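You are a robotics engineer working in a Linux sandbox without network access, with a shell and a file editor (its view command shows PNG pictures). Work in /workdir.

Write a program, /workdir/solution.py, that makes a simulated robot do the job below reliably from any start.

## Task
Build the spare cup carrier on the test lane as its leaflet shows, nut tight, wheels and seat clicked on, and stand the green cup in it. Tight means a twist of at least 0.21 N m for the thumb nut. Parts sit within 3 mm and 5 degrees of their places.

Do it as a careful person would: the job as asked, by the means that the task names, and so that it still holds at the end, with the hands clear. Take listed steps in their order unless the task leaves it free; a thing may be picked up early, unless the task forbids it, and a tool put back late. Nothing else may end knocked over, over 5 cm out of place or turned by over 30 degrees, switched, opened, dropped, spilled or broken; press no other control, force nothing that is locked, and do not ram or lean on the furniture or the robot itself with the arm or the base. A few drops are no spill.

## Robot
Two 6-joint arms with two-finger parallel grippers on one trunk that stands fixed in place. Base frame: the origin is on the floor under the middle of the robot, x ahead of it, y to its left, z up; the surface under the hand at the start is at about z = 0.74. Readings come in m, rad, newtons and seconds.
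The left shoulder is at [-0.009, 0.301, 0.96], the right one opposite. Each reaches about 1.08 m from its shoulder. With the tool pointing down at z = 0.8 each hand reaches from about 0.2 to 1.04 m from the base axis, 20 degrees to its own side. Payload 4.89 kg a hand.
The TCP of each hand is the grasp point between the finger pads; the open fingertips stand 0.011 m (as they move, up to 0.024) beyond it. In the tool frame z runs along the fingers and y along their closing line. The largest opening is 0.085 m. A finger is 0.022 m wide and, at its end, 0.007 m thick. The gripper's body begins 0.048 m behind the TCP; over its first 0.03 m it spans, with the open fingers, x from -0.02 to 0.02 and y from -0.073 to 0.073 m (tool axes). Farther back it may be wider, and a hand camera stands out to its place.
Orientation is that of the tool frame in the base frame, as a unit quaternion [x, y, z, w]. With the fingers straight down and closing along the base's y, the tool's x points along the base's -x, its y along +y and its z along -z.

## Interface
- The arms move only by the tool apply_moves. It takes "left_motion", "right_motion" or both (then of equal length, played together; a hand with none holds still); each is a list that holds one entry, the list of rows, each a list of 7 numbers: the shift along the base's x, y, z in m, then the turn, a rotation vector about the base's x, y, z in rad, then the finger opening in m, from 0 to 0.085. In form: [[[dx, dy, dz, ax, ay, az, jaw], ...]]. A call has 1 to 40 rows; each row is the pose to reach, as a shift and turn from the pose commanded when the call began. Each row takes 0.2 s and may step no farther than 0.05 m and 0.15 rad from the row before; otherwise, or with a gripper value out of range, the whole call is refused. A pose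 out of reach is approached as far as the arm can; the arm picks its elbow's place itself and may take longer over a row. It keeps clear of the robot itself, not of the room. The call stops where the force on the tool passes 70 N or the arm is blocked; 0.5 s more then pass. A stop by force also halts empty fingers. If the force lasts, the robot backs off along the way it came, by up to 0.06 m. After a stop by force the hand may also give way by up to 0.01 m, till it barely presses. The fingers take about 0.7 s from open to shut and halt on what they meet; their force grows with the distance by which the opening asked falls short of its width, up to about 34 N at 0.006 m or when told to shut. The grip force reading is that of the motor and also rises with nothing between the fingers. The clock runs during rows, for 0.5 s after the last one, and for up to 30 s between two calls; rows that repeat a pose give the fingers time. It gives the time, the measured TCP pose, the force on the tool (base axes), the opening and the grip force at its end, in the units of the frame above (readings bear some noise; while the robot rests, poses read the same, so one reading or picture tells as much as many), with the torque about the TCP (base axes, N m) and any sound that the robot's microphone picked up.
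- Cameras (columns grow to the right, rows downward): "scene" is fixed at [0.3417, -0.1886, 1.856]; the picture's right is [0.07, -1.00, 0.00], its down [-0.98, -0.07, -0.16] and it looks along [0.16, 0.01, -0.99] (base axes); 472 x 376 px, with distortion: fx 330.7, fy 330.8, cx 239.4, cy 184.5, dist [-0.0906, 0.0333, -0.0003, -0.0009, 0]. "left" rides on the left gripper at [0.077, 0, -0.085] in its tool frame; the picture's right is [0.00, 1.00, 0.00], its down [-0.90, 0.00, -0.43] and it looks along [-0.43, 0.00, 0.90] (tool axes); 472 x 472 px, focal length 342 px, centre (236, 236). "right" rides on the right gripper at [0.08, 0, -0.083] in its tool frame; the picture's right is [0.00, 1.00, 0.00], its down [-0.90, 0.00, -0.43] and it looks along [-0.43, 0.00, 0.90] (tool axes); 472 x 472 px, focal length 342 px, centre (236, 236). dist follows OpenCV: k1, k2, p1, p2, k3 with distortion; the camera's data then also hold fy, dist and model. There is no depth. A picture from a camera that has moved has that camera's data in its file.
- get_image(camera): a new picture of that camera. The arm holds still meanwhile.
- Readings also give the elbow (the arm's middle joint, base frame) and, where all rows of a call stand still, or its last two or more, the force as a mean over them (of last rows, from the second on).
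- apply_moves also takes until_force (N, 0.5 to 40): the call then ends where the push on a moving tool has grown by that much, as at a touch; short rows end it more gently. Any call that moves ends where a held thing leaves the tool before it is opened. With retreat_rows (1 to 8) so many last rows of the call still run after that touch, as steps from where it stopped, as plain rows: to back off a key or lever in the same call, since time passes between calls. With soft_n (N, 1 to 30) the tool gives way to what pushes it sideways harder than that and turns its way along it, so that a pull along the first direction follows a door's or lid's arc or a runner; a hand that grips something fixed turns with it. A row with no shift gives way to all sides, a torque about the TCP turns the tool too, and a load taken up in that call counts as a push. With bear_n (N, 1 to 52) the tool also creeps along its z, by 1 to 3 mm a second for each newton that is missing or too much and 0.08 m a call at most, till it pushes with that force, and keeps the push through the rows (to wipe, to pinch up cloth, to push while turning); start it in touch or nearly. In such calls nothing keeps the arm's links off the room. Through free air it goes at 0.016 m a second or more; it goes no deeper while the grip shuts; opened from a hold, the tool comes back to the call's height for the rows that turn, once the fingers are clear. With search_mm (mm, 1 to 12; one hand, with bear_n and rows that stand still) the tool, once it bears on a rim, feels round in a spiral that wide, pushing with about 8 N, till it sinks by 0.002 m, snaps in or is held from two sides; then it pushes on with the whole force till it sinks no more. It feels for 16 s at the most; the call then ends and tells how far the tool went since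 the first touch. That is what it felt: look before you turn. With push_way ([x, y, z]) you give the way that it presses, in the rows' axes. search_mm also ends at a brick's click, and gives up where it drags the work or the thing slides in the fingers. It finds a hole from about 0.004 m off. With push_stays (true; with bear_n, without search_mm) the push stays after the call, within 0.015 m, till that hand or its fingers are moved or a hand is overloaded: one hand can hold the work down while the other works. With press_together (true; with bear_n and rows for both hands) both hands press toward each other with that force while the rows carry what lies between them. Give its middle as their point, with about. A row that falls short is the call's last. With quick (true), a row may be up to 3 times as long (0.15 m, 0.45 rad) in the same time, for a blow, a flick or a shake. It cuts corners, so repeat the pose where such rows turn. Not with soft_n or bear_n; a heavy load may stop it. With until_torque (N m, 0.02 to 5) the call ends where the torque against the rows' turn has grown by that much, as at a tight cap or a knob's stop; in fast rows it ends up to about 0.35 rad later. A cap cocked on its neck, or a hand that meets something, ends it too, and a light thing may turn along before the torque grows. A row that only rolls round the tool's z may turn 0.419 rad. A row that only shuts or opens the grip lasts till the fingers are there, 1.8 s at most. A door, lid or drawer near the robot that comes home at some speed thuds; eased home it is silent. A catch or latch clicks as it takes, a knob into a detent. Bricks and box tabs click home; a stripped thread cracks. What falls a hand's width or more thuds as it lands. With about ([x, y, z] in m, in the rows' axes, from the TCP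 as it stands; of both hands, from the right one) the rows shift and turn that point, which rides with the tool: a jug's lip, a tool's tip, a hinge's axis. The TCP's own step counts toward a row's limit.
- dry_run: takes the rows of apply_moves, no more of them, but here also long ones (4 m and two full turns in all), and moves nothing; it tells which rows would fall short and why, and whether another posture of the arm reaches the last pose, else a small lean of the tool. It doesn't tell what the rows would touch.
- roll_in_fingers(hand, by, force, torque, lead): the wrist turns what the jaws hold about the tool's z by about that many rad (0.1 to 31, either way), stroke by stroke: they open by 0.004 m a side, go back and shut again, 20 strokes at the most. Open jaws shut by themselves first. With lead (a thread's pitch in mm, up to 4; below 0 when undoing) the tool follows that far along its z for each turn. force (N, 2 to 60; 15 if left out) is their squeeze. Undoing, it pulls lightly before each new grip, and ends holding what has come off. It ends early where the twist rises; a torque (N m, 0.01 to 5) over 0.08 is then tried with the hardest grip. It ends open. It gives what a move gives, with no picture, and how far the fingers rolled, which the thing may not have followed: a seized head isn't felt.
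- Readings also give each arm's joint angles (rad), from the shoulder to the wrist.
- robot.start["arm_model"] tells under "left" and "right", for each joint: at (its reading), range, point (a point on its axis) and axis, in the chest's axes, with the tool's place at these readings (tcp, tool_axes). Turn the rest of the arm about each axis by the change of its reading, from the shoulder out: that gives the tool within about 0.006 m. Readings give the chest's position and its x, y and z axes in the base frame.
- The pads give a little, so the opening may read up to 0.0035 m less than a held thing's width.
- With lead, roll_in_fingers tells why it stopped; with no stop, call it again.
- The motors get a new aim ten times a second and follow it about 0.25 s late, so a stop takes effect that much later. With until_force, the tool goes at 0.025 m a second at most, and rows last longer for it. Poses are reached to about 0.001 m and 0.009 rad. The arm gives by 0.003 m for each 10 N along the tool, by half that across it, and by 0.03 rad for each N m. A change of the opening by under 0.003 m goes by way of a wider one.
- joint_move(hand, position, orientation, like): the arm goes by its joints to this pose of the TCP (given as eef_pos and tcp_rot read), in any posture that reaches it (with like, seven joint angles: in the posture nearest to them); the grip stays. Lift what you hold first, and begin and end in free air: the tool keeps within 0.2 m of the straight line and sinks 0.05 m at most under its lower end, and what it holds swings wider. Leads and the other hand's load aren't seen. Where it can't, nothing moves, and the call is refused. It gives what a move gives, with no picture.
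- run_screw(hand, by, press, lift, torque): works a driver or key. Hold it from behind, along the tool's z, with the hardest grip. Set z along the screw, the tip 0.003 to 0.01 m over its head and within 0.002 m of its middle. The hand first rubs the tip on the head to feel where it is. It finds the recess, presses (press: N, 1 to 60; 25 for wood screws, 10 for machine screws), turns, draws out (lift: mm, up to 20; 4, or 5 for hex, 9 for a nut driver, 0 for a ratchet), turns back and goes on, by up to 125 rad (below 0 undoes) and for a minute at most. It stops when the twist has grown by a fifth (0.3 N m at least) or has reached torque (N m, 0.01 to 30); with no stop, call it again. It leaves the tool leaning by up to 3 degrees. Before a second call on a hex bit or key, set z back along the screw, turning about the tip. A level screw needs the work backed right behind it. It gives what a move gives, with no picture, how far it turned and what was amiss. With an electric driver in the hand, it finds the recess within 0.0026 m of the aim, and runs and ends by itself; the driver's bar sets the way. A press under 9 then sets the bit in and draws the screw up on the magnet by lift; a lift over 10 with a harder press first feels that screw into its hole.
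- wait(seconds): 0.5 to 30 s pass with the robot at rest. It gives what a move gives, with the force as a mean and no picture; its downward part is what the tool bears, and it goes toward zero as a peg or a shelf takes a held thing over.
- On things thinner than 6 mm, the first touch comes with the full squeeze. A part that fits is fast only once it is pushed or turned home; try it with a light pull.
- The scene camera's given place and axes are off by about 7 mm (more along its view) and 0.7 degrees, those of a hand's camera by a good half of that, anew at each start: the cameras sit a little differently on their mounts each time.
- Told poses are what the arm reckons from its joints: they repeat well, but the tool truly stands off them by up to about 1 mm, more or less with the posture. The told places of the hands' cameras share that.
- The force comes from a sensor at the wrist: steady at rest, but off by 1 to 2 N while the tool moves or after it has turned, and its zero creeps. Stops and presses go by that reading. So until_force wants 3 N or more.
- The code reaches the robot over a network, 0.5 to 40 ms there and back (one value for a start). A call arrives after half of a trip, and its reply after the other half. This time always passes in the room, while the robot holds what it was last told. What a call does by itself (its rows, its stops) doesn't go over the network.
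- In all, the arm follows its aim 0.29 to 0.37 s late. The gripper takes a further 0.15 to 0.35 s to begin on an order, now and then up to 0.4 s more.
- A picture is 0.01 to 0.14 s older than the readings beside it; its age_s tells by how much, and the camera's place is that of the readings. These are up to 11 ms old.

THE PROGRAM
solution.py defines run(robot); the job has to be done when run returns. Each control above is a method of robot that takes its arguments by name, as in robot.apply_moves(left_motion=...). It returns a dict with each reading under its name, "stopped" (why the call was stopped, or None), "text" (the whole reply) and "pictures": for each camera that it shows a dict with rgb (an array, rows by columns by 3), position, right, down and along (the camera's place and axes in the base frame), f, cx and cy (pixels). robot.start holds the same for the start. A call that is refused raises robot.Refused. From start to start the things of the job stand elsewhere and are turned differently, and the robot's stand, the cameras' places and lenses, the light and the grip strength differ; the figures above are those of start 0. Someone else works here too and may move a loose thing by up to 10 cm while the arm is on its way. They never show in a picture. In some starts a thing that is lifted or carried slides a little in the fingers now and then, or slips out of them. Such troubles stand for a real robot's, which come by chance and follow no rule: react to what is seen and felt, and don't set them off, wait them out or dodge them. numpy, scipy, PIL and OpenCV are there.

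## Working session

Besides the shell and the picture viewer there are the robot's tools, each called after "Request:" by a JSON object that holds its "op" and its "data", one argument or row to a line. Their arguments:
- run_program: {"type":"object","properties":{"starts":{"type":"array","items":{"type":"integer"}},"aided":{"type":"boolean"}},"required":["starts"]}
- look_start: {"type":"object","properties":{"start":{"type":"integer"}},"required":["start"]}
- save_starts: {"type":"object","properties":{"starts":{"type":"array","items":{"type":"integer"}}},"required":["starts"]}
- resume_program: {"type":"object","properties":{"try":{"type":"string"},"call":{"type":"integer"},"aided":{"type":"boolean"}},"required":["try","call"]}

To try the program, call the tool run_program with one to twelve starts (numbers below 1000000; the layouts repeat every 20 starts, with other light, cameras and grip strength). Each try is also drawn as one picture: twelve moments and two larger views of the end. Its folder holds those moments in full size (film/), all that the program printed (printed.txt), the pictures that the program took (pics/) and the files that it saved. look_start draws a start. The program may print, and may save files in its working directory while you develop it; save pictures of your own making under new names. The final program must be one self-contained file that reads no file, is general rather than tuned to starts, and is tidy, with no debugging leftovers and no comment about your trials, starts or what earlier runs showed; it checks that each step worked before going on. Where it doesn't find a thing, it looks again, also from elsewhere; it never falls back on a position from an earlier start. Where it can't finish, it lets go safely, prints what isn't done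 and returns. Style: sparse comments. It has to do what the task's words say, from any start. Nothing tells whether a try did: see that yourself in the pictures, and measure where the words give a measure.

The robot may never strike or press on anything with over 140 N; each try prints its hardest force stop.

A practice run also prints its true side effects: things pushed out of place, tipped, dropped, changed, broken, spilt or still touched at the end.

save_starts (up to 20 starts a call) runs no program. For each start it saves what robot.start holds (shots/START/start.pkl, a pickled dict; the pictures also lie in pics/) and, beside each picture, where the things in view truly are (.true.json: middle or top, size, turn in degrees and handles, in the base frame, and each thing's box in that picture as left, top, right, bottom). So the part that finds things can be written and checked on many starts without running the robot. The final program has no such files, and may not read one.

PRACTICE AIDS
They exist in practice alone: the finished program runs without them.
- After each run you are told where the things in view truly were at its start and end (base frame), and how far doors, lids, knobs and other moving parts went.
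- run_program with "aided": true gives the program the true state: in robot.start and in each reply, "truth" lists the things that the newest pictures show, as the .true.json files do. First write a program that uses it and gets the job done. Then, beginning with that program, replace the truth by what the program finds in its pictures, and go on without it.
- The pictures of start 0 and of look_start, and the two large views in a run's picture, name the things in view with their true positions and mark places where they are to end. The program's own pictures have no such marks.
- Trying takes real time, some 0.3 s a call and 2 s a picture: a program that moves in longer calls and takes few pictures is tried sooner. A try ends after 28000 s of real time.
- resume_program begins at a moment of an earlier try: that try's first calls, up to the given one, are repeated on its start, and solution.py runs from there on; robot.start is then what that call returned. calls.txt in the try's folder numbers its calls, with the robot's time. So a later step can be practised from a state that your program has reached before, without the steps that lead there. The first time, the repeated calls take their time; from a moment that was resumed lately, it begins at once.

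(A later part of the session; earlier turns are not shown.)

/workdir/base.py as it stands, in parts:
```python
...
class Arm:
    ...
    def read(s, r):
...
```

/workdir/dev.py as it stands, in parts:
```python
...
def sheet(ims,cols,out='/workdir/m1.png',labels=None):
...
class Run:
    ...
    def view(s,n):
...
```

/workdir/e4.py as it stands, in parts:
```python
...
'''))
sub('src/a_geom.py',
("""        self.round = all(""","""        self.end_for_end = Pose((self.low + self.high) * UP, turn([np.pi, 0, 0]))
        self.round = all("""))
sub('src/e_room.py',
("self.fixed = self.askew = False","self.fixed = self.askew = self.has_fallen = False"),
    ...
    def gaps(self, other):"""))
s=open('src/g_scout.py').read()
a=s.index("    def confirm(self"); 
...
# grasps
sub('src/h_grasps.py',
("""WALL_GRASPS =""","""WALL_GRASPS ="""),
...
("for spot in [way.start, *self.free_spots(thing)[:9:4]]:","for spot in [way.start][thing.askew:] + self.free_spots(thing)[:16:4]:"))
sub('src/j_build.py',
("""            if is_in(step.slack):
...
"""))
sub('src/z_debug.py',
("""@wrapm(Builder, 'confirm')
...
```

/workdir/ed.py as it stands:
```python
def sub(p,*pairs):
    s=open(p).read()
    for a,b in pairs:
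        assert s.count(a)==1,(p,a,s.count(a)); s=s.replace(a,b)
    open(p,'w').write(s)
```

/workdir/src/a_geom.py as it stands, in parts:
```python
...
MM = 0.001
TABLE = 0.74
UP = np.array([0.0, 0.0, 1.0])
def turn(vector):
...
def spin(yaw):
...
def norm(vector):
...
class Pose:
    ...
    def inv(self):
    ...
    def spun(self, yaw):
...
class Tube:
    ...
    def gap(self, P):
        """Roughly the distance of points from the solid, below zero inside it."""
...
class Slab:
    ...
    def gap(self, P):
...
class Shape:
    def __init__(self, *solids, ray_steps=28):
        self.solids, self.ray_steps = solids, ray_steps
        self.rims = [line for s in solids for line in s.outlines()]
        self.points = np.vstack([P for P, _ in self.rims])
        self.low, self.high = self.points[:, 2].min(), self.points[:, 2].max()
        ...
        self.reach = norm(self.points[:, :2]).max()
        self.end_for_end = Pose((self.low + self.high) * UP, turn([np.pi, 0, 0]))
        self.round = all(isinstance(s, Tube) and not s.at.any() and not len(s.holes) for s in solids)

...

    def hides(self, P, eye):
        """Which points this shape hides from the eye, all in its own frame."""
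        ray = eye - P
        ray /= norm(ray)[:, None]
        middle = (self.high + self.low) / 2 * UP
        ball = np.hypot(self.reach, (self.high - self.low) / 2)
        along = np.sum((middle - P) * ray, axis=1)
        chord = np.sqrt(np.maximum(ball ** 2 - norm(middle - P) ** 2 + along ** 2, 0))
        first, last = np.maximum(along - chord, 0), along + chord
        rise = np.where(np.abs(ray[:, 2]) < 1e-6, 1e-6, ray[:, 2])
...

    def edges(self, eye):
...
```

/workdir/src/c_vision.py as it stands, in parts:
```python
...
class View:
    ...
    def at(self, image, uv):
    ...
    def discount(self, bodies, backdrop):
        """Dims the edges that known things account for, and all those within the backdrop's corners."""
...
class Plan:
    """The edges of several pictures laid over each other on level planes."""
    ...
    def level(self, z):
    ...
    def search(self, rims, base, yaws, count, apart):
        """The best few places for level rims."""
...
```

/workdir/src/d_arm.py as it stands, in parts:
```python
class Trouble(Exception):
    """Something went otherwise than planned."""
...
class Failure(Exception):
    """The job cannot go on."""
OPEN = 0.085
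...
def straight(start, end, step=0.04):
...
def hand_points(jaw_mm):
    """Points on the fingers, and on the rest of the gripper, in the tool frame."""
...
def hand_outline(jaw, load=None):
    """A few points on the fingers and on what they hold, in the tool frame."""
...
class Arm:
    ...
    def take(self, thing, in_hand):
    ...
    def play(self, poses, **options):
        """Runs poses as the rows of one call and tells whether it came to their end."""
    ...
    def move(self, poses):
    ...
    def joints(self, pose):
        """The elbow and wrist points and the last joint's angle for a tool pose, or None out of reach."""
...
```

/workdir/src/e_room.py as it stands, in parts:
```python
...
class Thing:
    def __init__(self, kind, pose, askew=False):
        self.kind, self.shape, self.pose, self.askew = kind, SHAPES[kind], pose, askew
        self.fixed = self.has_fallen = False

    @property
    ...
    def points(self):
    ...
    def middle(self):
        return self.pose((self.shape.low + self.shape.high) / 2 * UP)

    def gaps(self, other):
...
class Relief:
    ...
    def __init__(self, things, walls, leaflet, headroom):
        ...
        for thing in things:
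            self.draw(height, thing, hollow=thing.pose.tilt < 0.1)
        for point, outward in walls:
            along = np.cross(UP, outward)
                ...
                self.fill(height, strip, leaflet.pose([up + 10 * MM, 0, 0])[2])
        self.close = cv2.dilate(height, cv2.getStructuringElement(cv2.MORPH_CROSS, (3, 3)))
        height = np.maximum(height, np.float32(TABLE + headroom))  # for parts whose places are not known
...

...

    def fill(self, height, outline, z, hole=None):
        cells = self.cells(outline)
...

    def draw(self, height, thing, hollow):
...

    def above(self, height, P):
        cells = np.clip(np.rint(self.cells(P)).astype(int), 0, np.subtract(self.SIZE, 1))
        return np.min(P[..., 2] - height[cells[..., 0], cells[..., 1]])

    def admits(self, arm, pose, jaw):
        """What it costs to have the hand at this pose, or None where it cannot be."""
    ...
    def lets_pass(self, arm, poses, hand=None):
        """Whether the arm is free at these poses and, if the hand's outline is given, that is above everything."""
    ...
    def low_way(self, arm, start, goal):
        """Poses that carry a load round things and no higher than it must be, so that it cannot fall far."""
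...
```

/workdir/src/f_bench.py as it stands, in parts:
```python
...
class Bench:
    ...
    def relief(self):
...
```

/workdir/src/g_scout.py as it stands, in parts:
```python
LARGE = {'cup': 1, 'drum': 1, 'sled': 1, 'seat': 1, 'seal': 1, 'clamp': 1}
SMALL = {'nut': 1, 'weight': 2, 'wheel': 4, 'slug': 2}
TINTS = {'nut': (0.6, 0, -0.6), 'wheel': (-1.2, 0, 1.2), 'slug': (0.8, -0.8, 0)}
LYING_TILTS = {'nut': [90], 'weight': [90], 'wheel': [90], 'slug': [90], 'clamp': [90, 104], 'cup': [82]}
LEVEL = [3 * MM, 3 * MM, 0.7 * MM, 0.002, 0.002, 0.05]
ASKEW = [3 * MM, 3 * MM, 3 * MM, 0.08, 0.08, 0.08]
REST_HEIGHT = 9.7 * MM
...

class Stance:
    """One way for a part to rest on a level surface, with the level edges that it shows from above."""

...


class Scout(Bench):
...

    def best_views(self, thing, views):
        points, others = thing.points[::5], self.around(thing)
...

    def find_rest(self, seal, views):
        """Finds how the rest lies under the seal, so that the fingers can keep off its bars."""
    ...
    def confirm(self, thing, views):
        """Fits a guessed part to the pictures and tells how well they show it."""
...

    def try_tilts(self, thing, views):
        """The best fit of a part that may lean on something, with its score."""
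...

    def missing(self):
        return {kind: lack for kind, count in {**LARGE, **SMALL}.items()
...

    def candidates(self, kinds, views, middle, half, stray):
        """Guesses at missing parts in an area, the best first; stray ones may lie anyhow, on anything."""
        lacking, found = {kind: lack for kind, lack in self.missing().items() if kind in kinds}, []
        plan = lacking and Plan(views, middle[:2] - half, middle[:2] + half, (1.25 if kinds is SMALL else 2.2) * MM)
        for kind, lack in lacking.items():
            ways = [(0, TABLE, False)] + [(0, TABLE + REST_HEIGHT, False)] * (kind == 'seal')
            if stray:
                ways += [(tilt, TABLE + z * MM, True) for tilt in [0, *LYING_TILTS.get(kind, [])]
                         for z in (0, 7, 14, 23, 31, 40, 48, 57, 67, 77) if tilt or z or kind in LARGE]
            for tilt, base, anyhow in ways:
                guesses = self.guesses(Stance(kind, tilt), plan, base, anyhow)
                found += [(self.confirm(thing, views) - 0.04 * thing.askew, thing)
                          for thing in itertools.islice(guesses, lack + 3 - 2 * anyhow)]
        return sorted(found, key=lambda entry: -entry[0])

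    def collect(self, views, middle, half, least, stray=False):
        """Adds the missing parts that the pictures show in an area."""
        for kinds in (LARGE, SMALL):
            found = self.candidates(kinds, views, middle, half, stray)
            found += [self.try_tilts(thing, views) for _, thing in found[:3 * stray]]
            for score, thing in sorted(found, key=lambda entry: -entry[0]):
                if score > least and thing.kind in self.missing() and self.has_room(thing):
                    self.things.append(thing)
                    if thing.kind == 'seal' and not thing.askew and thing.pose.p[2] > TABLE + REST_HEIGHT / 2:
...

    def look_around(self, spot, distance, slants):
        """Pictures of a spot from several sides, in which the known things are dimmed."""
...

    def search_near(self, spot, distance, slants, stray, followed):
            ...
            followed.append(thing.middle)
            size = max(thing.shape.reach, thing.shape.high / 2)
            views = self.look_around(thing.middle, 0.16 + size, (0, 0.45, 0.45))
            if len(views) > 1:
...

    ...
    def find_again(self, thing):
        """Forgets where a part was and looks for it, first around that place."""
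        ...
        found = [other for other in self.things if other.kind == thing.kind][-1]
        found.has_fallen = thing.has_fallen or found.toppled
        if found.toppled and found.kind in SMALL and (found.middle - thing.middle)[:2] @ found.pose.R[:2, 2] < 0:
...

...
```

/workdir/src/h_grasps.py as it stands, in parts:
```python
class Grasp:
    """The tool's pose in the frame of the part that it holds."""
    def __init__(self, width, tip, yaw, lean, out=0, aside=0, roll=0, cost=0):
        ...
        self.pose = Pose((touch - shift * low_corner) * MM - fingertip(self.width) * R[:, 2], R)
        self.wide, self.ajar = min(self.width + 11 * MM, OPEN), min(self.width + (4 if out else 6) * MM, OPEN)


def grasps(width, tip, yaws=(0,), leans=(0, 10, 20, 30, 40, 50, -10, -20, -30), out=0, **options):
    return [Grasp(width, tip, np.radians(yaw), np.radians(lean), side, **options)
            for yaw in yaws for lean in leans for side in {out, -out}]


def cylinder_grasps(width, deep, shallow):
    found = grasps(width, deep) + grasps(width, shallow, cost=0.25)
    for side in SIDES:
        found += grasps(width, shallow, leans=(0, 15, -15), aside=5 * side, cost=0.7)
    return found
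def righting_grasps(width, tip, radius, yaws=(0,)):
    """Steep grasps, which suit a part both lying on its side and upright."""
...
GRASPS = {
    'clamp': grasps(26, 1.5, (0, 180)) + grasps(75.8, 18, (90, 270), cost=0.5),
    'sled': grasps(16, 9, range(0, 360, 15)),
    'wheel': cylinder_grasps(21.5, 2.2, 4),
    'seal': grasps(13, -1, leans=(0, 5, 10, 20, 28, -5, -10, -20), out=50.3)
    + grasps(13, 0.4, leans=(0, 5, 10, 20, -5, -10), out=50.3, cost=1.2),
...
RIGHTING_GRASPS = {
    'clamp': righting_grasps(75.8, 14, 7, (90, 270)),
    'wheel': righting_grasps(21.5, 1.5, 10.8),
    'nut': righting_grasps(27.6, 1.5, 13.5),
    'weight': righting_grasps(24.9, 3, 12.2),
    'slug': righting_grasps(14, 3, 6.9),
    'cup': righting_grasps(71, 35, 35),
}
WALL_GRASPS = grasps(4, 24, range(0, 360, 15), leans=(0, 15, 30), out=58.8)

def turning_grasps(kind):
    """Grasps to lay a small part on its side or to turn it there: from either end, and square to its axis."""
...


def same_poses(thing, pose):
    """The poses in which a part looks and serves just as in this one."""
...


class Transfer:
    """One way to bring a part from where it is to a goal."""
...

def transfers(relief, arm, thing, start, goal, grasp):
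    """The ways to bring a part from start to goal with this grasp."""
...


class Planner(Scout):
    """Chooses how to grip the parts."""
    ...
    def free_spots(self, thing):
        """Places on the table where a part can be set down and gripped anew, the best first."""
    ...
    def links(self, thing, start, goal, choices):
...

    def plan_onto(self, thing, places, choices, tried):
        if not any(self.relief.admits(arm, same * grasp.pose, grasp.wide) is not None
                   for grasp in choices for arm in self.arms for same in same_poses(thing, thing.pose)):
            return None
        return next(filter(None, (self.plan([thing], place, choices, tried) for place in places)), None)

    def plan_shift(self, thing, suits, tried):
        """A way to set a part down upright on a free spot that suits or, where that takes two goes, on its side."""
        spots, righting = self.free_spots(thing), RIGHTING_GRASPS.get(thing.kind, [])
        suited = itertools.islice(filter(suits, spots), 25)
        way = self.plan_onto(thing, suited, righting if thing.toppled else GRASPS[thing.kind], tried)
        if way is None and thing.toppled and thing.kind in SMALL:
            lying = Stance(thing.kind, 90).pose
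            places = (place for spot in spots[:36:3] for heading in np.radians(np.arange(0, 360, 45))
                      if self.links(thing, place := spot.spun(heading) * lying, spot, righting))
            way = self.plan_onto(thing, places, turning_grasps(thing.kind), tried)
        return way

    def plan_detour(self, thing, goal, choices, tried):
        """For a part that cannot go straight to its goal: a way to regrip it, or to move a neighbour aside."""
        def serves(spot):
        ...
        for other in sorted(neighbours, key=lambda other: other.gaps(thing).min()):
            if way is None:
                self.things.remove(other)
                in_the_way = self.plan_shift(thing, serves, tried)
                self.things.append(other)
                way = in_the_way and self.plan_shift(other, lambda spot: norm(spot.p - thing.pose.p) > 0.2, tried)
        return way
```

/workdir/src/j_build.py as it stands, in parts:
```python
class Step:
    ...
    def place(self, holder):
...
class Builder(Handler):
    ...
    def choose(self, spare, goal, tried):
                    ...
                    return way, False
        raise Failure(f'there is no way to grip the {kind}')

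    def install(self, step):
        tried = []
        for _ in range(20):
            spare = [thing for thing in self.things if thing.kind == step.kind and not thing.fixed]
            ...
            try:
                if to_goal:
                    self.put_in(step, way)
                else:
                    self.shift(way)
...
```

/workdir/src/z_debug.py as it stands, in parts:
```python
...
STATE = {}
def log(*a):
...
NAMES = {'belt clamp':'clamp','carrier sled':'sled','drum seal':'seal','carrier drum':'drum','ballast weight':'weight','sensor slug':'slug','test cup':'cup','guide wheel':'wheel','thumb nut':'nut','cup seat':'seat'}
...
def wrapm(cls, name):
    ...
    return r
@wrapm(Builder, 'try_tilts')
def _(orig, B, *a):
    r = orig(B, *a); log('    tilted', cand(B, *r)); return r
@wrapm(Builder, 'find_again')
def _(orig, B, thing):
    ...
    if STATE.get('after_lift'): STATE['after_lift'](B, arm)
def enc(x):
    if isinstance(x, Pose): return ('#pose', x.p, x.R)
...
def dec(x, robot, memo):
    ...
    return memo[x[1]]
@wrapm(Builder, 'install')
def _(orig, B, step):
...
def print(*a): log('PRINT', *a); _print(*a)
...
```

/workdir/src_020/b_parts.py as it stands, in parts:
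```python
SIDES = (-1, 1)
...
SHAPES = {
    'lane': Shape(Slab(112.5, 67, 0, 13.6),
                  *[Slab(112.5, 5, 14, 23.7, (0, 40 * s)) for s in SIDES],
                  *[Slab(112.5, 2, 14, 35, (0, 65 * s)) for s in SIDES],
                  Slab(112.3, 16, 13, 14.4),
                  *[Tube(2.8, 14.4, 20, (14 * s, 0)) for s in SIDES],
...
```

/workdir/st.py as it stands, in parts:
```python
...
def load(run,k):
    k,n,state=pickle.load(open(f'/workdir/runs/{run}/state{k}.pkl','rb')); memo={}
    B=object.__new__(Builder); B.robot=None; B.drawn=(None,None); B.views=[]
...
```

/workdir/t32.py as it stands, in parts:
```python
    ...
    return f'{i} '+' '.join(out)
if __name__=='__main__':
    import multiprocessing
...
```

```bash
cd /workdir && cp -r src src_026 && cat > e5.py <<'E'
from ed import *
import re
sub('src/a_geom.py',
("""        self.end_for_end = Pose((self.low + self.high) * UP, turn([np.pi, 0, 0]))
""","""        self.middle, self.size = (self.low + self.high) / 2 * UP, max(self.reach, (self.high - self.low) / 2)
        self.end_for_end = Pose(2 * self.middle, turn([np.pi, 0, 0]))
"""),
("""    def hides(self, P, eye):
""",'''    @functools.cached_property
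    def skin(self):
        """Points all over the surface, about 1 mm apart."""
        axes = [np.arange(low, high + MM, MM) for low, high in zip(self.points.min(axis=0), self.points.max(axis=0))]
        grid = np.stack(np.meshgrid(*axes), axis=-1)
        return grid[np.abs(self.gap(grid) + 0.3 * MM) < 0.6 * MM]

    def resting(self, tilt):
        """The pose in which it lies on a level surface when tipped this far, with its middle over the origin."""
        R = turn([tilt, 0, 0])
        return Pose([0, -R[1] @ self.middle, -(self.points @ R[2]).min()], R)

    def hides(self, P, eye):
'''),
("""        middle = (self.high + self.low) / 2 * UP
        ball = np.hypot(self.reach, (self.high - self.low) / 2)
        along = np.sum((middle - P) * ray, axis=1)
        chord = np.sqrt(np.maximum(ball ** 2 - norm(middle - P) ** 2 + along ** 2, 0))
""","""        ball = np.hypot(self.reach, (self.high - self.low) / 2)
        along = np.sum((self.middle - P) * ray, axis=1)
        chord = np.sqrt(np.maximum(ball ** 2 - norm(self.middle - P) ** 2 + along ** 2, 0))
"""))
sub('src/e_room.py',
("self.pose((self.shape.low + self.shape.high) / 2 * UP)","self.pose(self.shape.middle)"),
("""            self.draw(height, thing, hollow=thing.pose.tilt < 0.1)
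""","""            if thing.pose.tilt < 0.02:
                self.draw(height, thing, hollow=True)
            else:
                skin = thing.pose(thing.shape.skin)
                np.maximum.at(height, self.indices(skin), skin[:, 2])
"""),
("""        self.close = cv2.dilate(""","""        self.bare = height
        self.close = cv2.dilate("""),
("""    def above(self, height, P):
        cells = np.clip(np.rint(self.cells(P)).astype(int), 0, np.subtract(self.SIZE, 1))
        return np.min(P[..., 2] - height[cells[..., 0], cells[..., 1]])
""","""    def above(self, height, P):
        return np.min(P[..., 2] - height[self.indices(P)])
"""),
("""    def fill(self""","""    def indices(self, P):
        cells = np.clip(np.rint(self.cells(P)).astype(int), 0, np.subtract(self.SIZE, 1))
        return cells[..., 0], cells[..., 1]

    def fill(self"""))
s=open('src/g_scout.py').read()
a=s.index('class Stance:'); b=s.index('    def best_views')
s=s[:a]+'''def outermost(cells, order):
    """The index of the first point, in this order, in each column of cells."""
    order = np.argsort(order)
    return order[np.unique(cells[order, 0] * 1000 + cells[order, 1], return_index=True)[1]]


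class Stance:
    """A part turned one way, as cells about its middle: the edges that show from above, and its underside."""

    def __init__(self, shape, R, cell):
        self.R, self.slack, eye = R, 2 * MM + 0.08 * shape.size, shape.middle + 10 * R[2]
        P, along = shape.edges(eye)
        shown = ~shape.hides(P, eye) & (np.abs(along @ R[2]) < 0.8)
        P, along = (P[shown] - shape.middle) @ R.T, along[shown] @ R.T
        cells = np.rint(P / cell * [1, 1, 0.5]).astype(int)
        tops = outermost(cells, -P[:, 2])
        tops = np.random.default_rng(0).permutation(tops)[:150]
        self.cells, self.doubled = cells[tops], np.complex64(-np.exp(2j * np.arctan2(along[tops, 1], along[tops, 0])))
        skin = (shape.skin[::1 + len(shape.skin) // 12000] - shape.middle) @ R.T
        cells = np.rint(skin[:, :2] / cell * (1 - MM / shape.size)).astype(int)
        lowest = outermost(cells, skin[:, 2])
        self.under, self.deepest = np.int8(cells[lowest]), -skin[:, 2].min()
        self.layers = np.int8((skin[lowest, 2] + self.deepest) // LAYER)

    def lower_onto(self, ground):
        """How high its middle comes to rest over each cell, and whether it is then held up on all sides."""
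        cells, reach = self.under.astype(int), int(np.abs(self.under).max())
        quarter = (np.arctan2(cells[:, 1], cells[:, 0]) // (np.pi / 2) % 4).astype(int)
        heights = np.zeros((4, *ground.shape), np.float32)
        for k, layer in set(zip(quarter.tolist(), self.layers.tolist())):
            patch = np.zeros((2 * reach + 1,) * 2, np.uint8)
            patch[tuple(cells[(quarter == k) & (self.layers == layer)].T + reach)] = 1
            np.maximum(heights[k], cv2.dilate(ground, patch) + np.float32(self.deepest - layer * LAYER), out=heights[k])
        halves = [cv2.dilate(np.maximum(heights[k], heights[k - 1]), np.ones((3, 3), np.uint8)) for k in range(4)]
        return heights.max(axis=0), np.min(halves, axis=0) > heights.max(axis=0) - self.slack


@functools.lru_cache(2)
def stances(kind, cell):
    """The ways in which a part that has fallen may be turned."""
    shape, turns = SHAPES[kind], []
    fine = min(2.6 * cell / shape.size, 0.26)
    for low, high, step in TILTS.get(kind, [(0, 90, 15)]):
        for tilt in np.radians(np.arange(low, high + 1, step)):
            lying = np.sin(tilt) > 0.9
            count = int(1 + 2 * np.pi * np.sin(tilt) / (fine if lying else np.radians(step)))
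            twists = (-0.25, 0, 0.25) if lying else np.arange(0, np.pi, fine)
            turns += [spin(2 * np.pi * k / count) @ turn([tilt, 0, 0]) @ spin(twist)
                      for k in range(count) for twist in (twists if kind in OBLONG else [0])]
    return [Stance(shape, R, cell) for R in turns]


def fallen_places(kind, plan, relief):
    """Poses in which a part would rest on what is known and fit the edges, with their scores."""
    shape, rise = SHAPES[kind], 2 * plan.cell
    places = plan.low + plan.cell * np.stack(np.indices(plan.size), axis=-1)
    ground, rim = relief.bare[relief.indices(places)], int(1.5 * shape.size / plan.cell) + 1
    top = min(ground.max(), TABLE + 0.1) + 2.2 * shape.size
    volume = np.pad([plan.level(z) for z in np.arange(TABLE, top, rise)], ((0, 0), (rim, rim), (rim, rim), (0, 0)))
    strides = np.array([volume.shape[2], 1, volume.shape[1] * volume.shape[2]])
    lines, weights = (volume[..., 0] + 1j * volume[..., 1]).ravel(), volume[..., 2].ravel()
    for stance in stances(kind, plan.cell):
        height, held = stance.lower_onto(ground)
        held &= height < top - shape.size
        cells = np.c_[np.argwhere(held), np.rint((height[held] - TABLE) / rise).astype(int)]
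        for count, keep in ((25, 1500), (150, 4)):
            spots = ((cells + [rim, rim, 0]) @ strides)[:, None] + stance.cells[:count] @ strides
            seen = np.maximum(weights.take(spots, mode='clip').sum(axis=1), 0.6 * spots.shape[1])
            scores = (lines.take(spots, mode='clip') @ stance.doubled[:count].conj()).real / seen
            best = np.argsort(-scores)[:keep]
            cells, scores = cells[best], scores[best]
        for (row, col, _), score in zip(cells, scores):
            yield score, Pose([*places[row, col], height[row, col]], stance.R) * Pose(-shape.middle)


class Scout(Bench):
    """Finds the parts."""

    def around(self, thing):
        return [other.body for other in self.standing if other is not thing and other.kind != 'rest'
                and norm(other.pose.p - thing.pose.p) < other.shape.reach + thing.shape.reach + 0.08]

    def in_bounds(self, thing):
        if self.leaflet:
            behind, aside, _ = (thing.middle - self.leaflet.pose.p) @ spin(self.leaflet.pose.yaw)
            if behind > 0 and abs(aside) < self.leaflet.shape.solids[0].half[1] + 0.15 * behind:
                return False
        return all((thing.middle - point) @ outward < 0.01 for point, outward in self.walls)

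    def has_room(self, thing):
        """Whether a part could be where it seems to be: clear of other things or, after a fall, resting on them."""
        others = [other for other in self.things if other.kind != 'rest']
        if not thing.has_fallen:
            return self.in_bounds(thing) and not any(map(thing.overlaps, others))
        inside = [(gaps < -2.5 * MM).mean() for other in others for gaps in (thing.gaps(other), other.gaps(thing))]
        twin = any(other.kind in SMALL and norm(other.middle - thing.middle) < 0.012 for other in others)
        touch = min(gaps.min() for other in self.things for gaps in (thing.gaps(other), other.gaps(thing)))
        return self.in_bounds(thing) and max(inside) < 0.04 and not twin and (touch < 4 * MM or not thing.askew)

    def standing_guesses(self, kind, plan, base):
        shape = SHAPES[kind]
        rims = [rim for rim in shape.tops if kind in OBLONG or norm(rim[0][:, :2].mean(axis=0)) < MM]
        yaws = np.arange(0, np.pi, 1.6 * plan.cell / shape.reach) if kind in OBLONG else [0]
        guesses = (Thing(kind, pose) for score, pose in plan.search(rims, base, yaws, 60, 0.015) if score > 0.18)
        return filter(self.has_room, guesses)

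    def fallen_guesses(self, kind, plan):
        taken = []
        for score, pose in sorted(fallen_places(kind, plan, self.relief), key=lambda place: -place[0]):
            thing = Thing(kind, pose, askew=True, has_fallen=True)
            close = [other for other in taken if norm(other.middle - thing.middle) < 0.012]
            if len(close) < 2 and all(abs(other.pose.R[:, 2] @ pose.R[:, 2]) < 0.95 for other in close):
                taken.append(thing)
                if score > 0.12 and self.in_bounds(thing):
                    yield copy.copy(thing)

'''+s[b:]
a=s.index('    def try_tilts'); b=s.index('    def missing')
s=s[:a]+'''    def settled(self, thing):
        """The same part flat on the table, where it seems to be nearly so."""
        for tilt in np.radians([0, *LYING_TILTS.get(thing.kind, [])]):
            axis = thing.pose.R[:, 2]
            yaw = np.arctan2(axis[0], -axis[1]) if tilt else thing.pose.yaw
            pose = Pose([*thing.middle[:2], TABLE], spin(yaw)) * thing.shape.resting(tilt)
            flat = Thing(thing.kind, pose, has_fallen=True)
            if abs(thing.pose.tilt - tilt) < 4 * MM / thing.shape.size and norm(flat.middle - thing.middle) < 6 * MM:
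                yield flat

'''+s[b:]
a=s.index('    def candidates'); b=s.index('    def look_around')
s=s[:a]+'''    def candidates(self, kinds, views, middle, half, stray):
        """Guesses at missing parts in an area, the best first; stray ones may lie anyhow, on anything."""
        lacking, found = {kind: lack for kind, lack in self.missing().items() if kind in kinds}, []
        plan = lacking and Plan(views, middle[:2] - half, middle[:2] + half, (1.25 if kinds is SMALL else 2.2) * MM)
        for kind, lack in lacking.items():
            for base in [TABLE] + [TABLE + REST_HEIGHT] * (kind == 'seal'):
                guesses = itertools.islice(self.standing_guesses(kind, plan, base), lack + 3)
                found += [(self.confirm(thing, views), thing) for thing in guesses]
            for thing in itertools.islice(self.fallen_guesses(kind, plan), 10) if stray else ():
                found.append((self.confirm(thing, views) - 0.04, thing))
                found += [(self.confirm(flat, views), flat) for flat in self.settled(thing)]
        return sorted(found, key=lambda entry: -entry[0])

    def collect(self, views, middle, half, least, stray=False):
        """Adds the missing parts that the pictures show in an area."""
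        for kinds in (LARGE, SMALL):
            for score, thing in self.candidates(kinds, views, middle, half, stray):
                if score > least and thing.kind in self.missing() and self.has_room(thing):
                    self.things.append(thing)
                    if thing.kind == 'seal' and not thing.askew and thing.pose.p[2] > TABLE + REST_HEIGHT / 2:
                        self.find_rest(thing, views)

'''+s[b:]
open('src/g_scout.py','w').write(s)
sub('src/g_scout.py',
("LYING_TILTS = {'nut': [90], 'weight': [90], 'wheel': [90], 'slug': [90], 'clamp': [90, 104], 'cup': [82]}\n",
"""OBLONG = ('sled', 'clamp')
LYING_TILTS = {'nut': [90], 'weight': [90], 'wheel': [90], 'slug': [90], 'clamp': [90, 104], 'cup': [82]}
TILTS = {'clamp': [(0, 26, 13), (78, 117, 13)], 'sled': [(0, 24, 8)], 'seal': [(0, 70, 7)], 'drum': [(0, 49, 7)],
         'seat': [(0, 56, 7)], 'cup': [(0, 99, 8.2)]}  # degrees: from, to, step
LAYER = 3 * MM
"""),
("""            size = max(thing.shape.reach, thing.shape.high / 2)
""","""            size = thing.shape.size
"""),
("found.has_fallen = thing.has_fallen or found.toppled","found.has_fallen |= thing.has_fallen"),
)
sub('src/e_room.py',
("""    def __init__(self, kind, pose, askew=False):
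        self.kind, self.shape, self.pose, self.askew = kind, SHAPES[kind], pose, askew
        self.fixed = self.has_fallen = False
""","""    def __init__(self, kind, pose, askew=False, has_fallen=False):
        self.kind, self.shape, self.pose = kind, SHAPES[kind], pose
        self.askew, self.has_fallen, self.fixed = askew, has_fallen, False
"""))
sub('src/h_grasps.py',("lying = Stance(thing.kind, 90).pose","lying = thing.shape.resting(np.radians(LYING_TILTS[thing.kind][-1]))"))
s=open('src/z_debug.py').read()
a=s.index("@wrapm(Builder, 'try_tilts')"); b=s.index("@wrapm(Builder, 'find_again')")
open('src/z_debug.py','w').write(s[:a]+s[b:])
E
python3 e5.py && ./build.sh && grep -H "FIND\|FOUND\|unknown" runs/02[3-6]*/log.txt | cut -c6-150
```

```text
2010 solution.py
023_start21/log.txt:[246 p4 418s] FIND weight
023_start21/log.txt:[251 p6 425s] FOUND weight [ 581. -361.  751.] tilt 0 cpu 21
023_start21/log.txt:[261 p8 460s] FIND nut
023_start21/log.txt:[263 p9 461s]    TRUTH nut unknown [ 648. -461.  747.] tilt 0 off  in tool [ 696. -381.  931.]
023_start21/log.txt:[265 p10 465s] FOUND nut [ 647. -463.  747.] tilt 0 cpu 21
025_start30/log.txt:[224 p77 364s] FIND nut
025_start30/log.txt:[227 p78 371s]    TRUTH nut unknown [ 454. -219.  747.] tilt 0 off  in tool [ 555. -144.  942.]
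025_start30/log.txt:[229 p79 374s] FOUND nut [ 454. -219.  747.] tilt 0 cpu 15
025_start31/log.txt:[130 p49 228s] FIND wheel
025_start31/log.txt:[134 p51 234s] FOUND wheel [ 795. -125.  747.] tilt 0 cpu 10
025_start32/log.txt:[68 p30 142s] FIND clamp
025_start32/log.txt:[70 p31 144s]    TRUTH clamp unknown [ 670. -242.  769.] tilt 11 off  in tool [ 659. -152.  933.]
025_start32/log.txt:[72 p32 148s] FOUND clamp [652. -15. 773.] tilt 94 cpu 33
025_start32/log.txt:[77 p34 183s] FIND clamp
025_start32/log.txt:[81 p36 190s] FOUND clamp [ 713. -175.  771.] tilt 106 cpu 32
025_start32/log.txt:[84 p37 226s] FIND clamp
025_start32/log.txt:[88 p39 231s] FOUND clamp [654. -25. 772.] tilt 105 cpu 34
025_start32/log.txt:[91 p40 267s] FIND clamp
025_start32/log.txt:[95 p42 272s] FOUND clamp [ 635. -155.  768.] tilt 88 cpu 32
025_start33/log.txt:[211 p71 340s] FIND drum
025_start33/log.txt:[215 p72 349s]    TRUTH drum unknown [722. 152. 759.] tilt 0 off  in tool [761. 150. 930.]
025_start33/log.txt:[217 p73 353s] FOUND drum [722. 151. 751.] tilt 0 cpu 2
025_start33/log.txt:[255 p84 401s] FIND nut
025_start33/log.txt:[260 p85 411s]    TRUTH nut unknown [ 500. -101.  754.] tilt 90 off  in tool [ 653. -105.  936.]
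025_start33/log.txt:[262 p86 415s] FOUND nut [ 800. -113.  753.] tilt 90 cpu 17
025_start33/log.txt:[268 p88 444s] FIND nut
025_start33/log.txt:[274 p90 457s] FOUND nut [ 811. -139.  753.] tilt 90 cpu 15
025_start33/log.txt:[277 p91 478s] FIND nut
025_start33/log.txt:[281 p93 484s] FOUND nut [ 806. -138.  753.] tilt 90 cpu 16
025_start35/log.txt:[89 p37 176s] FIND sled
025_start35/log.txt:[91 p38 178s]    TRUTH sled unknown [490.  81. 761.] tilt 0 off  in tool [569.  42. 939.]
025_start35/log.txt:[93 p39 182s] FOUND sled [491.  80. 748.] tilt 0 cpu 19
025_start35/log.txt:[184 p65 352s] FIND wheel
025_start35/log.txt:[188 p67 358s] FOUND wheel [ 470. -220.  747.] tilt 0 cpu 10
025_start35/log.txt:[197 p71 381s] FIND wheel
025_start35/log.txt:[203 p73 394s] FOUND wheel [ 469. -220.  747.] tilt 0 cpu 11
025_start35/log.txt:[319 p105 773s] FIND weight
025_start35/log.txt:[323 p107 778s] FOUND weight [ 808. -167.  752.] tilt 90 cpu 21
025_start35/log.txt:[329 p109 813s] FIND weight
025_start35/log.txt:[333 p111 819s] FOUND weight [ 650. -149.  792.] tilt 91 cpu 18
026_start21/log.txt:[135 p51 247s] FIND wheel [ 523. -149.  747.]
026_start21/log.txt:[147 p56 288s] FOUND wheel [ 591. -132.  747.] tilt 0 cpu 22
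026_start21/log.txt:[223 p77 413s] FIND seal [ 701. -164.  817.]
026_start21/log.txt:[225 p78 414s]    TRUTH seal unknown [778. -80. 772.] tilt 22 off  in tool [ 735. -133.  912.]
026_start31/log.txt:[69 p31 154s] FIND clamp [ 642. -244.  806.]
026_start31/log.txt:[71 p32 155s]    TRUTH clamp unknown [ 601. -263.  750.] tilt 104 off  in tool [ 633. -205.  912.]
026_start31/log.txt:[79 p36 200s] FOUND clamp [ 602. -263.  749.] tilt 104 cpu 79
026_start33/log.txt:[246 p84 424s] FIND nut [ 640. -119.  830.]
026_start33/log.txt:[248 p85 426s]    TRUTH nut unknown [573. -27. 747.] tilt 180 off  in tool [ 687. -105.  915.]
026_start33/log.txt:[258 p89 468s] FOUND nut [573. -26. 747.] tilt 0 cpu 29
026_start36/log.txt:[170 p63 316s] FIND seat [ 865. -175.  754.]
026_start36/log.txt:[173 p64 321s]    TRUTH seat unknown [ 869. -263.  754.] tilt 0 off  in tool [ 832. -147.  914.]
026_start36/log.txt:[185 p68 348s] FOUND seat [ 870. -263.  754.] tilt 0 cpu 7
026_start36/log.txt:[202 p73 381s] FIND wheel [ 735. -232.  760.]
026_start36/log.txt:[216 p78 424s] FOUND wheel [ 702. -287.  747.] tilt 0 cpu 20
```

```bash
cd /workdir && python3 - <<'E'
from ed import *
sub('src/g_scout.py',("found.has_fallen |= thing.has_fallen","found.has_fallen = thing.has_fallen or found.toppled"))
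E
./build.sh; cat > t35.py <<'E'
# t35.py run:state:kind:views[:half]  -- offline stray search
from dev import *
src=open('/workdir/src/z_debug.py').read()
exec(src[src.index('def enc'):src.index("@wrapm(Builder, 'install')")])
def load(run,k):
    k,n,state=pickle.load(open(f'/workdir/runs/{run}/state{k}.pkl','rb')); memo={}
    B=object.__new__(Builder); B.robot=None; B.drawn=(None,None); B.views=[]
    vars(B).update({a:dec(v,None,memo) for a,v in state.items()}); return B
def case(a,show=False):
    run,k,kind,ns,*h=a.split(':'); B=load(run,int(k)); R=Run('runs/'+run); vs=[R.view(int(n)) for n in ns.split(',')]
    T=[t for v in vs for t in v.truth or [] if NAMES.get(t['name'])==kind]
    loose=[t for t in B.things if t.kind==kind and not t.fixed]
    lost=max(loose,key=lambda th:min([norm(th.middle-t['centre']) for t in T],default=0)) if len(h)<2 else loose[int(h[1])]
    B.things.remove(lost); B.headroom=lost.shape.high
    T=[t for t in T if all(norm(o.middle-t['centre'])>0.01 for o in B.things if o.kind==kind)]
    for v in vs: v.discount([t.body for t in B.standing],B.leaflet.points)
    v=vs[0]; ray=v.pose.R@[0,-0.12,0.993]; spot=v.pose.p+ray*(TABLE-v.pose.p[2])/ray[2]
    half=float(h[0]) if h else 0.2
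    if half<0.2 and T: spot=np.array(T[0]['centre'])
    t0=time.process_time(); r=B.candidates(LARGE if kind in LARGE else SMALL,vs,spot,half,True)
    out=f"{a} cpu {time.process_time()-t0:.0f} truth {[((np.array(t['centre'])*1000).round().tolist(),t['tilt']) for t in T[:1]]}"
    for sc,t in r[:6]: out+=f"\n   {sc:.2f} {(t.middle*1000).round()} tilt {np.degrees(t.pose.tilt):.0f} {'askew'*t.askew} {'room'*bool(B.has_room(t))}"
    if show: sheet([draw(v,[r[0][1].body]) for v in vs],len(vs))
    return out
if __name__=='__main__':
    import multiprocessing
    cv2.setNumThreads(1)
    if len(sys.argv)==2: print(case(sys.argv[1],True))
    else:
      with multiprocessing.Pool(2) as p:
        for l in p.imap(case,sys.argv[1:]): print(l,flush=True)
E
OMP_NUM_THREADS=1 python3 t35.py 026_start21:6:seal:78,79 026_start21:6:seal:84,85,86:0.1 026_start31:0:clamp:32,33 025_start32:0:clamp:31,32 025_start33:8:nut:85,86 025_start35:1:sled:38,39 025_start33:7:drum:72,73 026_start33:8:nut:85,86
```

```text
2010 solution.py
026_start21:6:seal:78,79 cpu 6 truth [([778.0, -80.0, 772.0], 22)]
   0.55 [777. -82. 771.] tilt 22 askew room
   0.24 [787. -90. 774.] tilt 28 askew room
   0.21 [768. -65. 773.] tilt 20 askew room
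   0.16 [770. -55. 769.] tilt 28 askew room
   0.14 [775. -98. 778.] tilt 28 askew room
   0.13 [794. -49. 788.] tilt 56 askew room
026_start21:6:seal:84,85,86:0.1 cpu 4 truth [([778.0, -80.0, 772.0], 22)]
   0.62 [777. -81. 770.] tilt 22 askew room
   0.18 [779. -84. 784.] tilt 33 askew room
026_start31:0:clamp:32,33 cpu 16 truth [([601.0, -263.0, 750.0], 104)]
   0.81 [ 601. -263.  750.] tilt 104  room
   0.77 [ 601. -263.  748.] tilt 105 askew 
   0.46 [ 599. -248.  750.] tilt 104  room
   0.35 [ 596. -264.  750.] tilt 83 askew 
   0.33 [ 600. -248.  755.] tilt 102 askew room
   0.28 [ 613. -262.  756.] tilt 4 askew 
025_start32:0:clamp:31,32 cpu 17 truth [([670.0, -242.0, 769.0], 11)]
   0.59 [ 670. -242.  768.] tilt 11 askew room
   0.36 [617. -22. 781.] tilt 80 askew room
   0.31 [ 672. -240.  761.] tilt 0  room
   0.31 [ 665. -241.  769.] tilt 23 askew room
   0.22 [ 679. -233.  760.] tilt 115 askew room
   0.21 [ 669. -266.  766.] tilt 10 askew room
025_start33:8:nut:85,86 cpu 4 truth [([500.0, -101.0, 754.0], 90)]
   0.24 [ 503. -101.  753.] tilt 90  room
   0.24 [ 797. -127.  762.] tilt 88 askew room
   0.21 [ 504. -102.  753.] tilt 91 askew 
   0.19 [ 493. -103.  755.] tilt 75 askew room
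   0.16 [ 493. -104.  753.] tilt 90  room
   0.15 [800. -76. 763.] tilt 86 askew room
025_start35:1:sled:38,39 cpu 60 truth [([490.0, 81.0, 761.0], 0)]
   0.60 [491.  80. 760.] tilt 0  room
   0.60 [491.  80. 760.] tilt 0  room
   0.56 [491.  80. 760.] tilt 0 askew 
   0.49 [493.  80. 762.] tilt 3 askew 
   0.29 [488.  80. 768.] tilt 11 askew 
   0.18 [479.  73. 760.] tilt 0  room
025_start33:7:drum:72,73 cpu 8 truth [([722.0, 152.0, 759.0], 0)]
   0.59 [722. 151. 759.] tilt 0  room
   0.59 [722. 151. 759.] tilt 0  room
   0.55 [722. 151. 758.] tilt 0 askew 
   0.20 [724. 153. 771.] tilt 14 askew 
   0.20 [724. 152. 770.] tilt 15 askew 
   0.14 [718. 147. 782.] tilt 26 askew 
026_start33:8:nut:85,86 cpu 5 truth [([573.0, -27.0, 747.0], 180)]
   0.79 [573. -28. 747.] tilt 0  room
   0.79 [573. -28. 747.] tilt 0  room
   0.71 [573. -27. 746.] tilt 5 askew 
   0.66 [572. -27. 748.] tilt 17 askew 
   0.00 [578. -48. 753.] tilt 90  room
   0.00 [570. -48. 753.] tilt 90  room
```

```bash
cd /workdir && cat > e5.py <<'E'
from ed import *
sub('src/h_grasps.py',
("""        self.wide, self.ajar = min(self.width + 11 * MM, OPEN), min(self.width + (4 if out else 6) * MM, OPEN)
""",'''        self.wide, self.ajar = min(self.width + 11 * MM, OPEN), min(self.width + (4 if out else 6) * MM, OPEN)

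    def moved(self, by):
        grasp = copy.copy(self)
        grasp.pose, grasp.axial = by * self.pose, False
        return grasp

    def narrowed(self):
        grasp = copy.copy(self)
        grasp.wide, grasp.cost = self.ajar, self.cost + 1.2
        return grasp
'''),
("""    'clamp': righting_grasps(75.8, 14, 7, (90, 270)),
""","""    'clamp': righting_grasps(75.8, 14, 7, (90, 270))
    + [grasp.moved(Pose([33 * MM * s, 0, 0])) for grasp in righting_grasps(10, 14, 7, (90, 270)) for s in SIDES],
"""),
("""    'cup': righting_grasps(71, 35, 35),
""","""    'cup': righting_grasps(71, 35, 35) + grasps(5, 86, leans=(35, 50, 60), out=39.6, roll=7, cost=0.3),
"""))
s=open('src/h_grasps.py').read()
a=s.index('def turning_grasps'); b=s.index('def same_poses')
s=s[:a]+'''def side_grasps(kind):
    """Grasps to lay a part on its side or to move it there: steep ones, and those from above as it lies."""
    shape, found = SHAPES[kind], list(RIGHTING_GRASPS[kind])
    leans, width = (0, 20, 40, -20), found[0].width / MM
    if kind == 'clamp':
        above = [Grasp(9.8, 8, yaw, lean, out=16 * np.cos(yaw), cost=0.5)
                 for yaw in (0, np.pi) for lean in np.radians(leans)]
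    elif kind == 'cup':
        above = grasps(width, 35, (90, 270), leans, cost=0.5) + grasps(63, 35, (90, 270), leans, cost=0.5)[:0]
    else:
        found += [grasp.moved(shape.end_for_end) for grasp in found]
        above = grasps(width, 2.2, (90, 270), leans, cost=1)
        above += grasps((shape.high - shape.low) / MM, min(4, width / 6), leans=leans, cost=1.3)
    return found + [grasp.moved(shape.resting(np.pi / 2).inv()) for grasp in above]


'''.replace(" + grasps(63, 35, (90, 270), leans, cost=0.5)[:0]","")+s[b:]
a=s.index('    def plan_onto'); b=s.index('    def plan_detour')
s=s[:a]+'''    def plan_onto(self, thing, places, choices, tried):
        choices = [grasp for grasp in choices + [grasp.narrowed() for grasp in choices]
                   if any(any(footholds(self.relief, arm, thing, thing.pose, grasp, grasp.wide)) for arm in self.arms)]
        return choices and next(filter(None, (self.plan([thing], place, choices, tried) for place in places)), None)

    def plan_shift(self, thing, suits, tried):
        """A way to set a part down upright on a free spot that suits or, where that takes two goes, on its side."""
        spots, righting = self.free_spots(thing), RIGHTING_GRASPS.get(thing.kind, [])
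        choices = GRASPS[thing.kind] + WALL_GRASPS * (thing.kind == 'drum') + righting * (thing.pose.tilt > 0.1)
        if thing.toppled and righting:
            choices = righting + [grasp for grasp in GRASPS[thing.kind] if thing.pose.tilt < 1.2]
        way = self.plan_onto(thing, itertools.islice(filter(suits, spots), 25), choices, tried)
        if not way and thing.pose.tilt > 0.1 and righting:
            lying = thing.shape.resting(np.radians(LYING_TILTS[thing.kind][-1]))
            places = (place for spot in spots[:36:3] for heading in np.radians(np.arange(0, 360, 45))
                      if self.links(thing, place := spot.spun(heading) * lying, spot, righting))
            way = self.plan_onto(thing, places, side_grasps(thing.kind), tried)
        return way or None

'''+s[b:]
a=s.index('def transfers'); b=s.index('class Planner')
s=s[:a]+'''def footholds(relief, arm, thing, pose, grasp, jaw):
    """The like poses of a part at which the hand can come down into this grasp, with their cost and the wrist's angle."""
    for same in same_poses(thing, pose):
        tool = same * grasp.pose
        cost = relief.admits(arm, tool, jaw) if tool.tilt > 1.9 else None
        if cost is not None and relief.lets_pass(arm, [tool.moved(z * UP) for z in (0.04, 0.08)]):
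            yield cost, arm.joints(tool)[1], same


def transfers(relief, arm, thing, start, goal, grasp):
    """The ways to bring a part from start to goal with this grasp."""
    starts = list(footholds(relief, arm, thing, start, grasp, grasp.wide))
    ends = starts and list(footholds(relief, arm, thing, goal.moved(grasp.fall * UP), grasp, grasp.ajar))
    for cost, twist, same in starts if ends else ():
        extra, place = min(((other + 0.05 * abs(twist - turned) + 0.04 * abs(turned), place)
                            for other, turned, place in ends), key=lambda entry: entry[0])
        yield Transfer(grasp.cost + cost + extra, arm, thing, grasp, same, place.moved(-grasp.fall * UP))


'''+s[b:]
open('src/h_grasps.py','w').write(s)
sub('src/j_build.py',
("""        raise Failure(f'there is no way to grip the {kind}')
""","""        return None, False
"""),
("""        tried = []
        for _ in range(20):""","""        tried, doubted = [], False
        for _ in range(20):"""),
("""            try:
                if to_goal:
""","""            if way is None:
                if doubted:
                    raise Failure(f'there is no way to grip the {step.kind}')
                doubted = True
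                for thing in spare:
                    self.find_again(thing)
                continue
            try:
                if to_goal:
"""))
sub('src/z_debug.py',
("def enc(x):",'''@wrapm(Builder, 'travel')
def _(orig, B, arm, goal):
    rng = STATE.get('rng')
    if not (arm.load and rng and STATE['k'] not in STATE.setdefault('dropped', set()) and norm(goal.p - arm.aim.p) > 0.06): return orig(B, arm, goal)
    STATE['dropped'].add(STATE['k'])
    poses = B.relief.low_way(arm, arm.aim, goal)
    if not poses or rng.random() > STATE['chance'].get(arm.load.kind, 0): return orig(B, arm, goal)
    arm.move(poses[:max(2, int(len(poses) * rng.uniform(0.35, 1)))])
    big = arm.load.kind in ('sled', 'drum', 'seat')
    for _ in range(30):
        way, angle = spin(rng.uniform(0, 7))[0], rng.uniform(0, 0.3 if big else 0.9)
        up = arm.aim.moved(UP * (0.012 + angle * arm.load.shape.size)); to = up.moved([0, 0, 0], angle * way)
        if B.relief.lets_pass(arm, straight(up, to)) and min(B.relief.above(B.relief.roomy, p(np.vstack([hand_outline(OPEN, arm.load_points), hand_points(85)[1]]))) for p in straight(up, to)) > 0.004: break
    else: to = up
    arm.move(straight(arm.aim, up) + straight(up, to)); log('DROP', arm.load.kind, (arm.pose(arm.in_hand.p) * 1000).round(), f'{np.degrees(angle):.0f}')
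    shake = spin(rng.uniform(0, 7))[0] * 0.012; arm.jaw = min(arm.width + 0.03, OPEN)
    arm.play([to.moved(shake * k) for k in (1, -1, 1, -1, 0)] + [to] * 2); arm.jaw = arm.width; arm.holds = False
    raise Trouble('synthetic drop')
def enc(x):'''))
E
python3 e5.py && ./build.sh && cat t13.py | head -40
```

```text
2052 solution.py
from dev import *
lanes=pickle.load(open('lanes.pkl','rb'))
class R: pass
def alltruth(i):
    T=[]
    for f in glob.glob(f'shots/{i}/pics/*.true.json'):
        for t in json.load(open(f))['things']:
            if not any(u['name']==t['name'] and norm(np.subtract(u['centre'],t['centre']))<0.003 for u in T): T.append(t)
    return T
def setup(i):
    r=R(); r.start=shot(i); B=Builder(r); B.find_lane(); p=B.lane.pose.p
    B.lane.pose=Pose([0.582+0.05*round((p[0]-0.582)/0.05),-0.09+0.05*round((p[1]+0.09)/0.05),TABLE],spin(np.pi/2)); p=B.lane.pose.p
    B.leaflet=Thing('leaflet',Pose(p+[0.22,0,0],turn([0,-np.pi/3,0])))
    B.walls=[(p+[0,-0.498,0],np.array([0,-1.,0])),(p+[0.375,0,0],np.array([1.,0,0]))]
    for t in alltruth(i):
        if t['name'] in NAMES: B.things.append(Thing(NAMES[t['name']],true_pose(t)))
        if t['name']=='seal rest': B.things.append(Thing('rest',true_pose(t)))
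    B.headroom=0; B.field=cv2.convexHull(np.float32([thing.pose.p[:2] / MM for thing in B.things]))
    return B
def dry(B):
    out=[]
    def desc(w): return f'{w.arm.side[0]}{180-np.degrees((w.start*w.grasp.pose).tilt):.0f}/{w.cost:.1f}'
    def put_in(step,way):
        if way.cost>0.7 or step.kind=='seal': out.append(f'{step.kind}:{desc(way)}')
        way.thing.pose=way.goal; way.thing.fixed=True; B.active=way.arm
    def shift(way): out.append(f'SHIFT-{way.thing.kind}:{desc(way)}'); way.thing.pose=way.goal; B.active=way.arm
    B.put_in,B.shift=put_in,shift
    for step in STEPS:
        try:
            if not any(t.kind==step.kind and not t.fixed for t in B.things): raise Trouble('unseen')
            t0=time.time(); B.install(step)
            if time.time()-t0>8: out.append(f'({time.time()-t0:.0f}s)')
        except Trouble as t:
            c=[t for t in B.things if t.kind==step.kind and not t.fixed]
            out.append(f'{step.kind}:NONE{(c[0].pose.p-B.lane.pose.p)[:2].round(3)}' if c else step.kind+'?')
            if c: B.things.remove(c[0])
            th=Thing(step.kind,step.place(B.part(step.holder))); th.fixed=True; B.things.append(th)
    return ' '.join(out)
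def one(i):
    B=setup(i); t0=time.time(); return f'{i} {B.lane.pose.p[:2]} {dry(B)} {round(time.time()-t0)}s'
```

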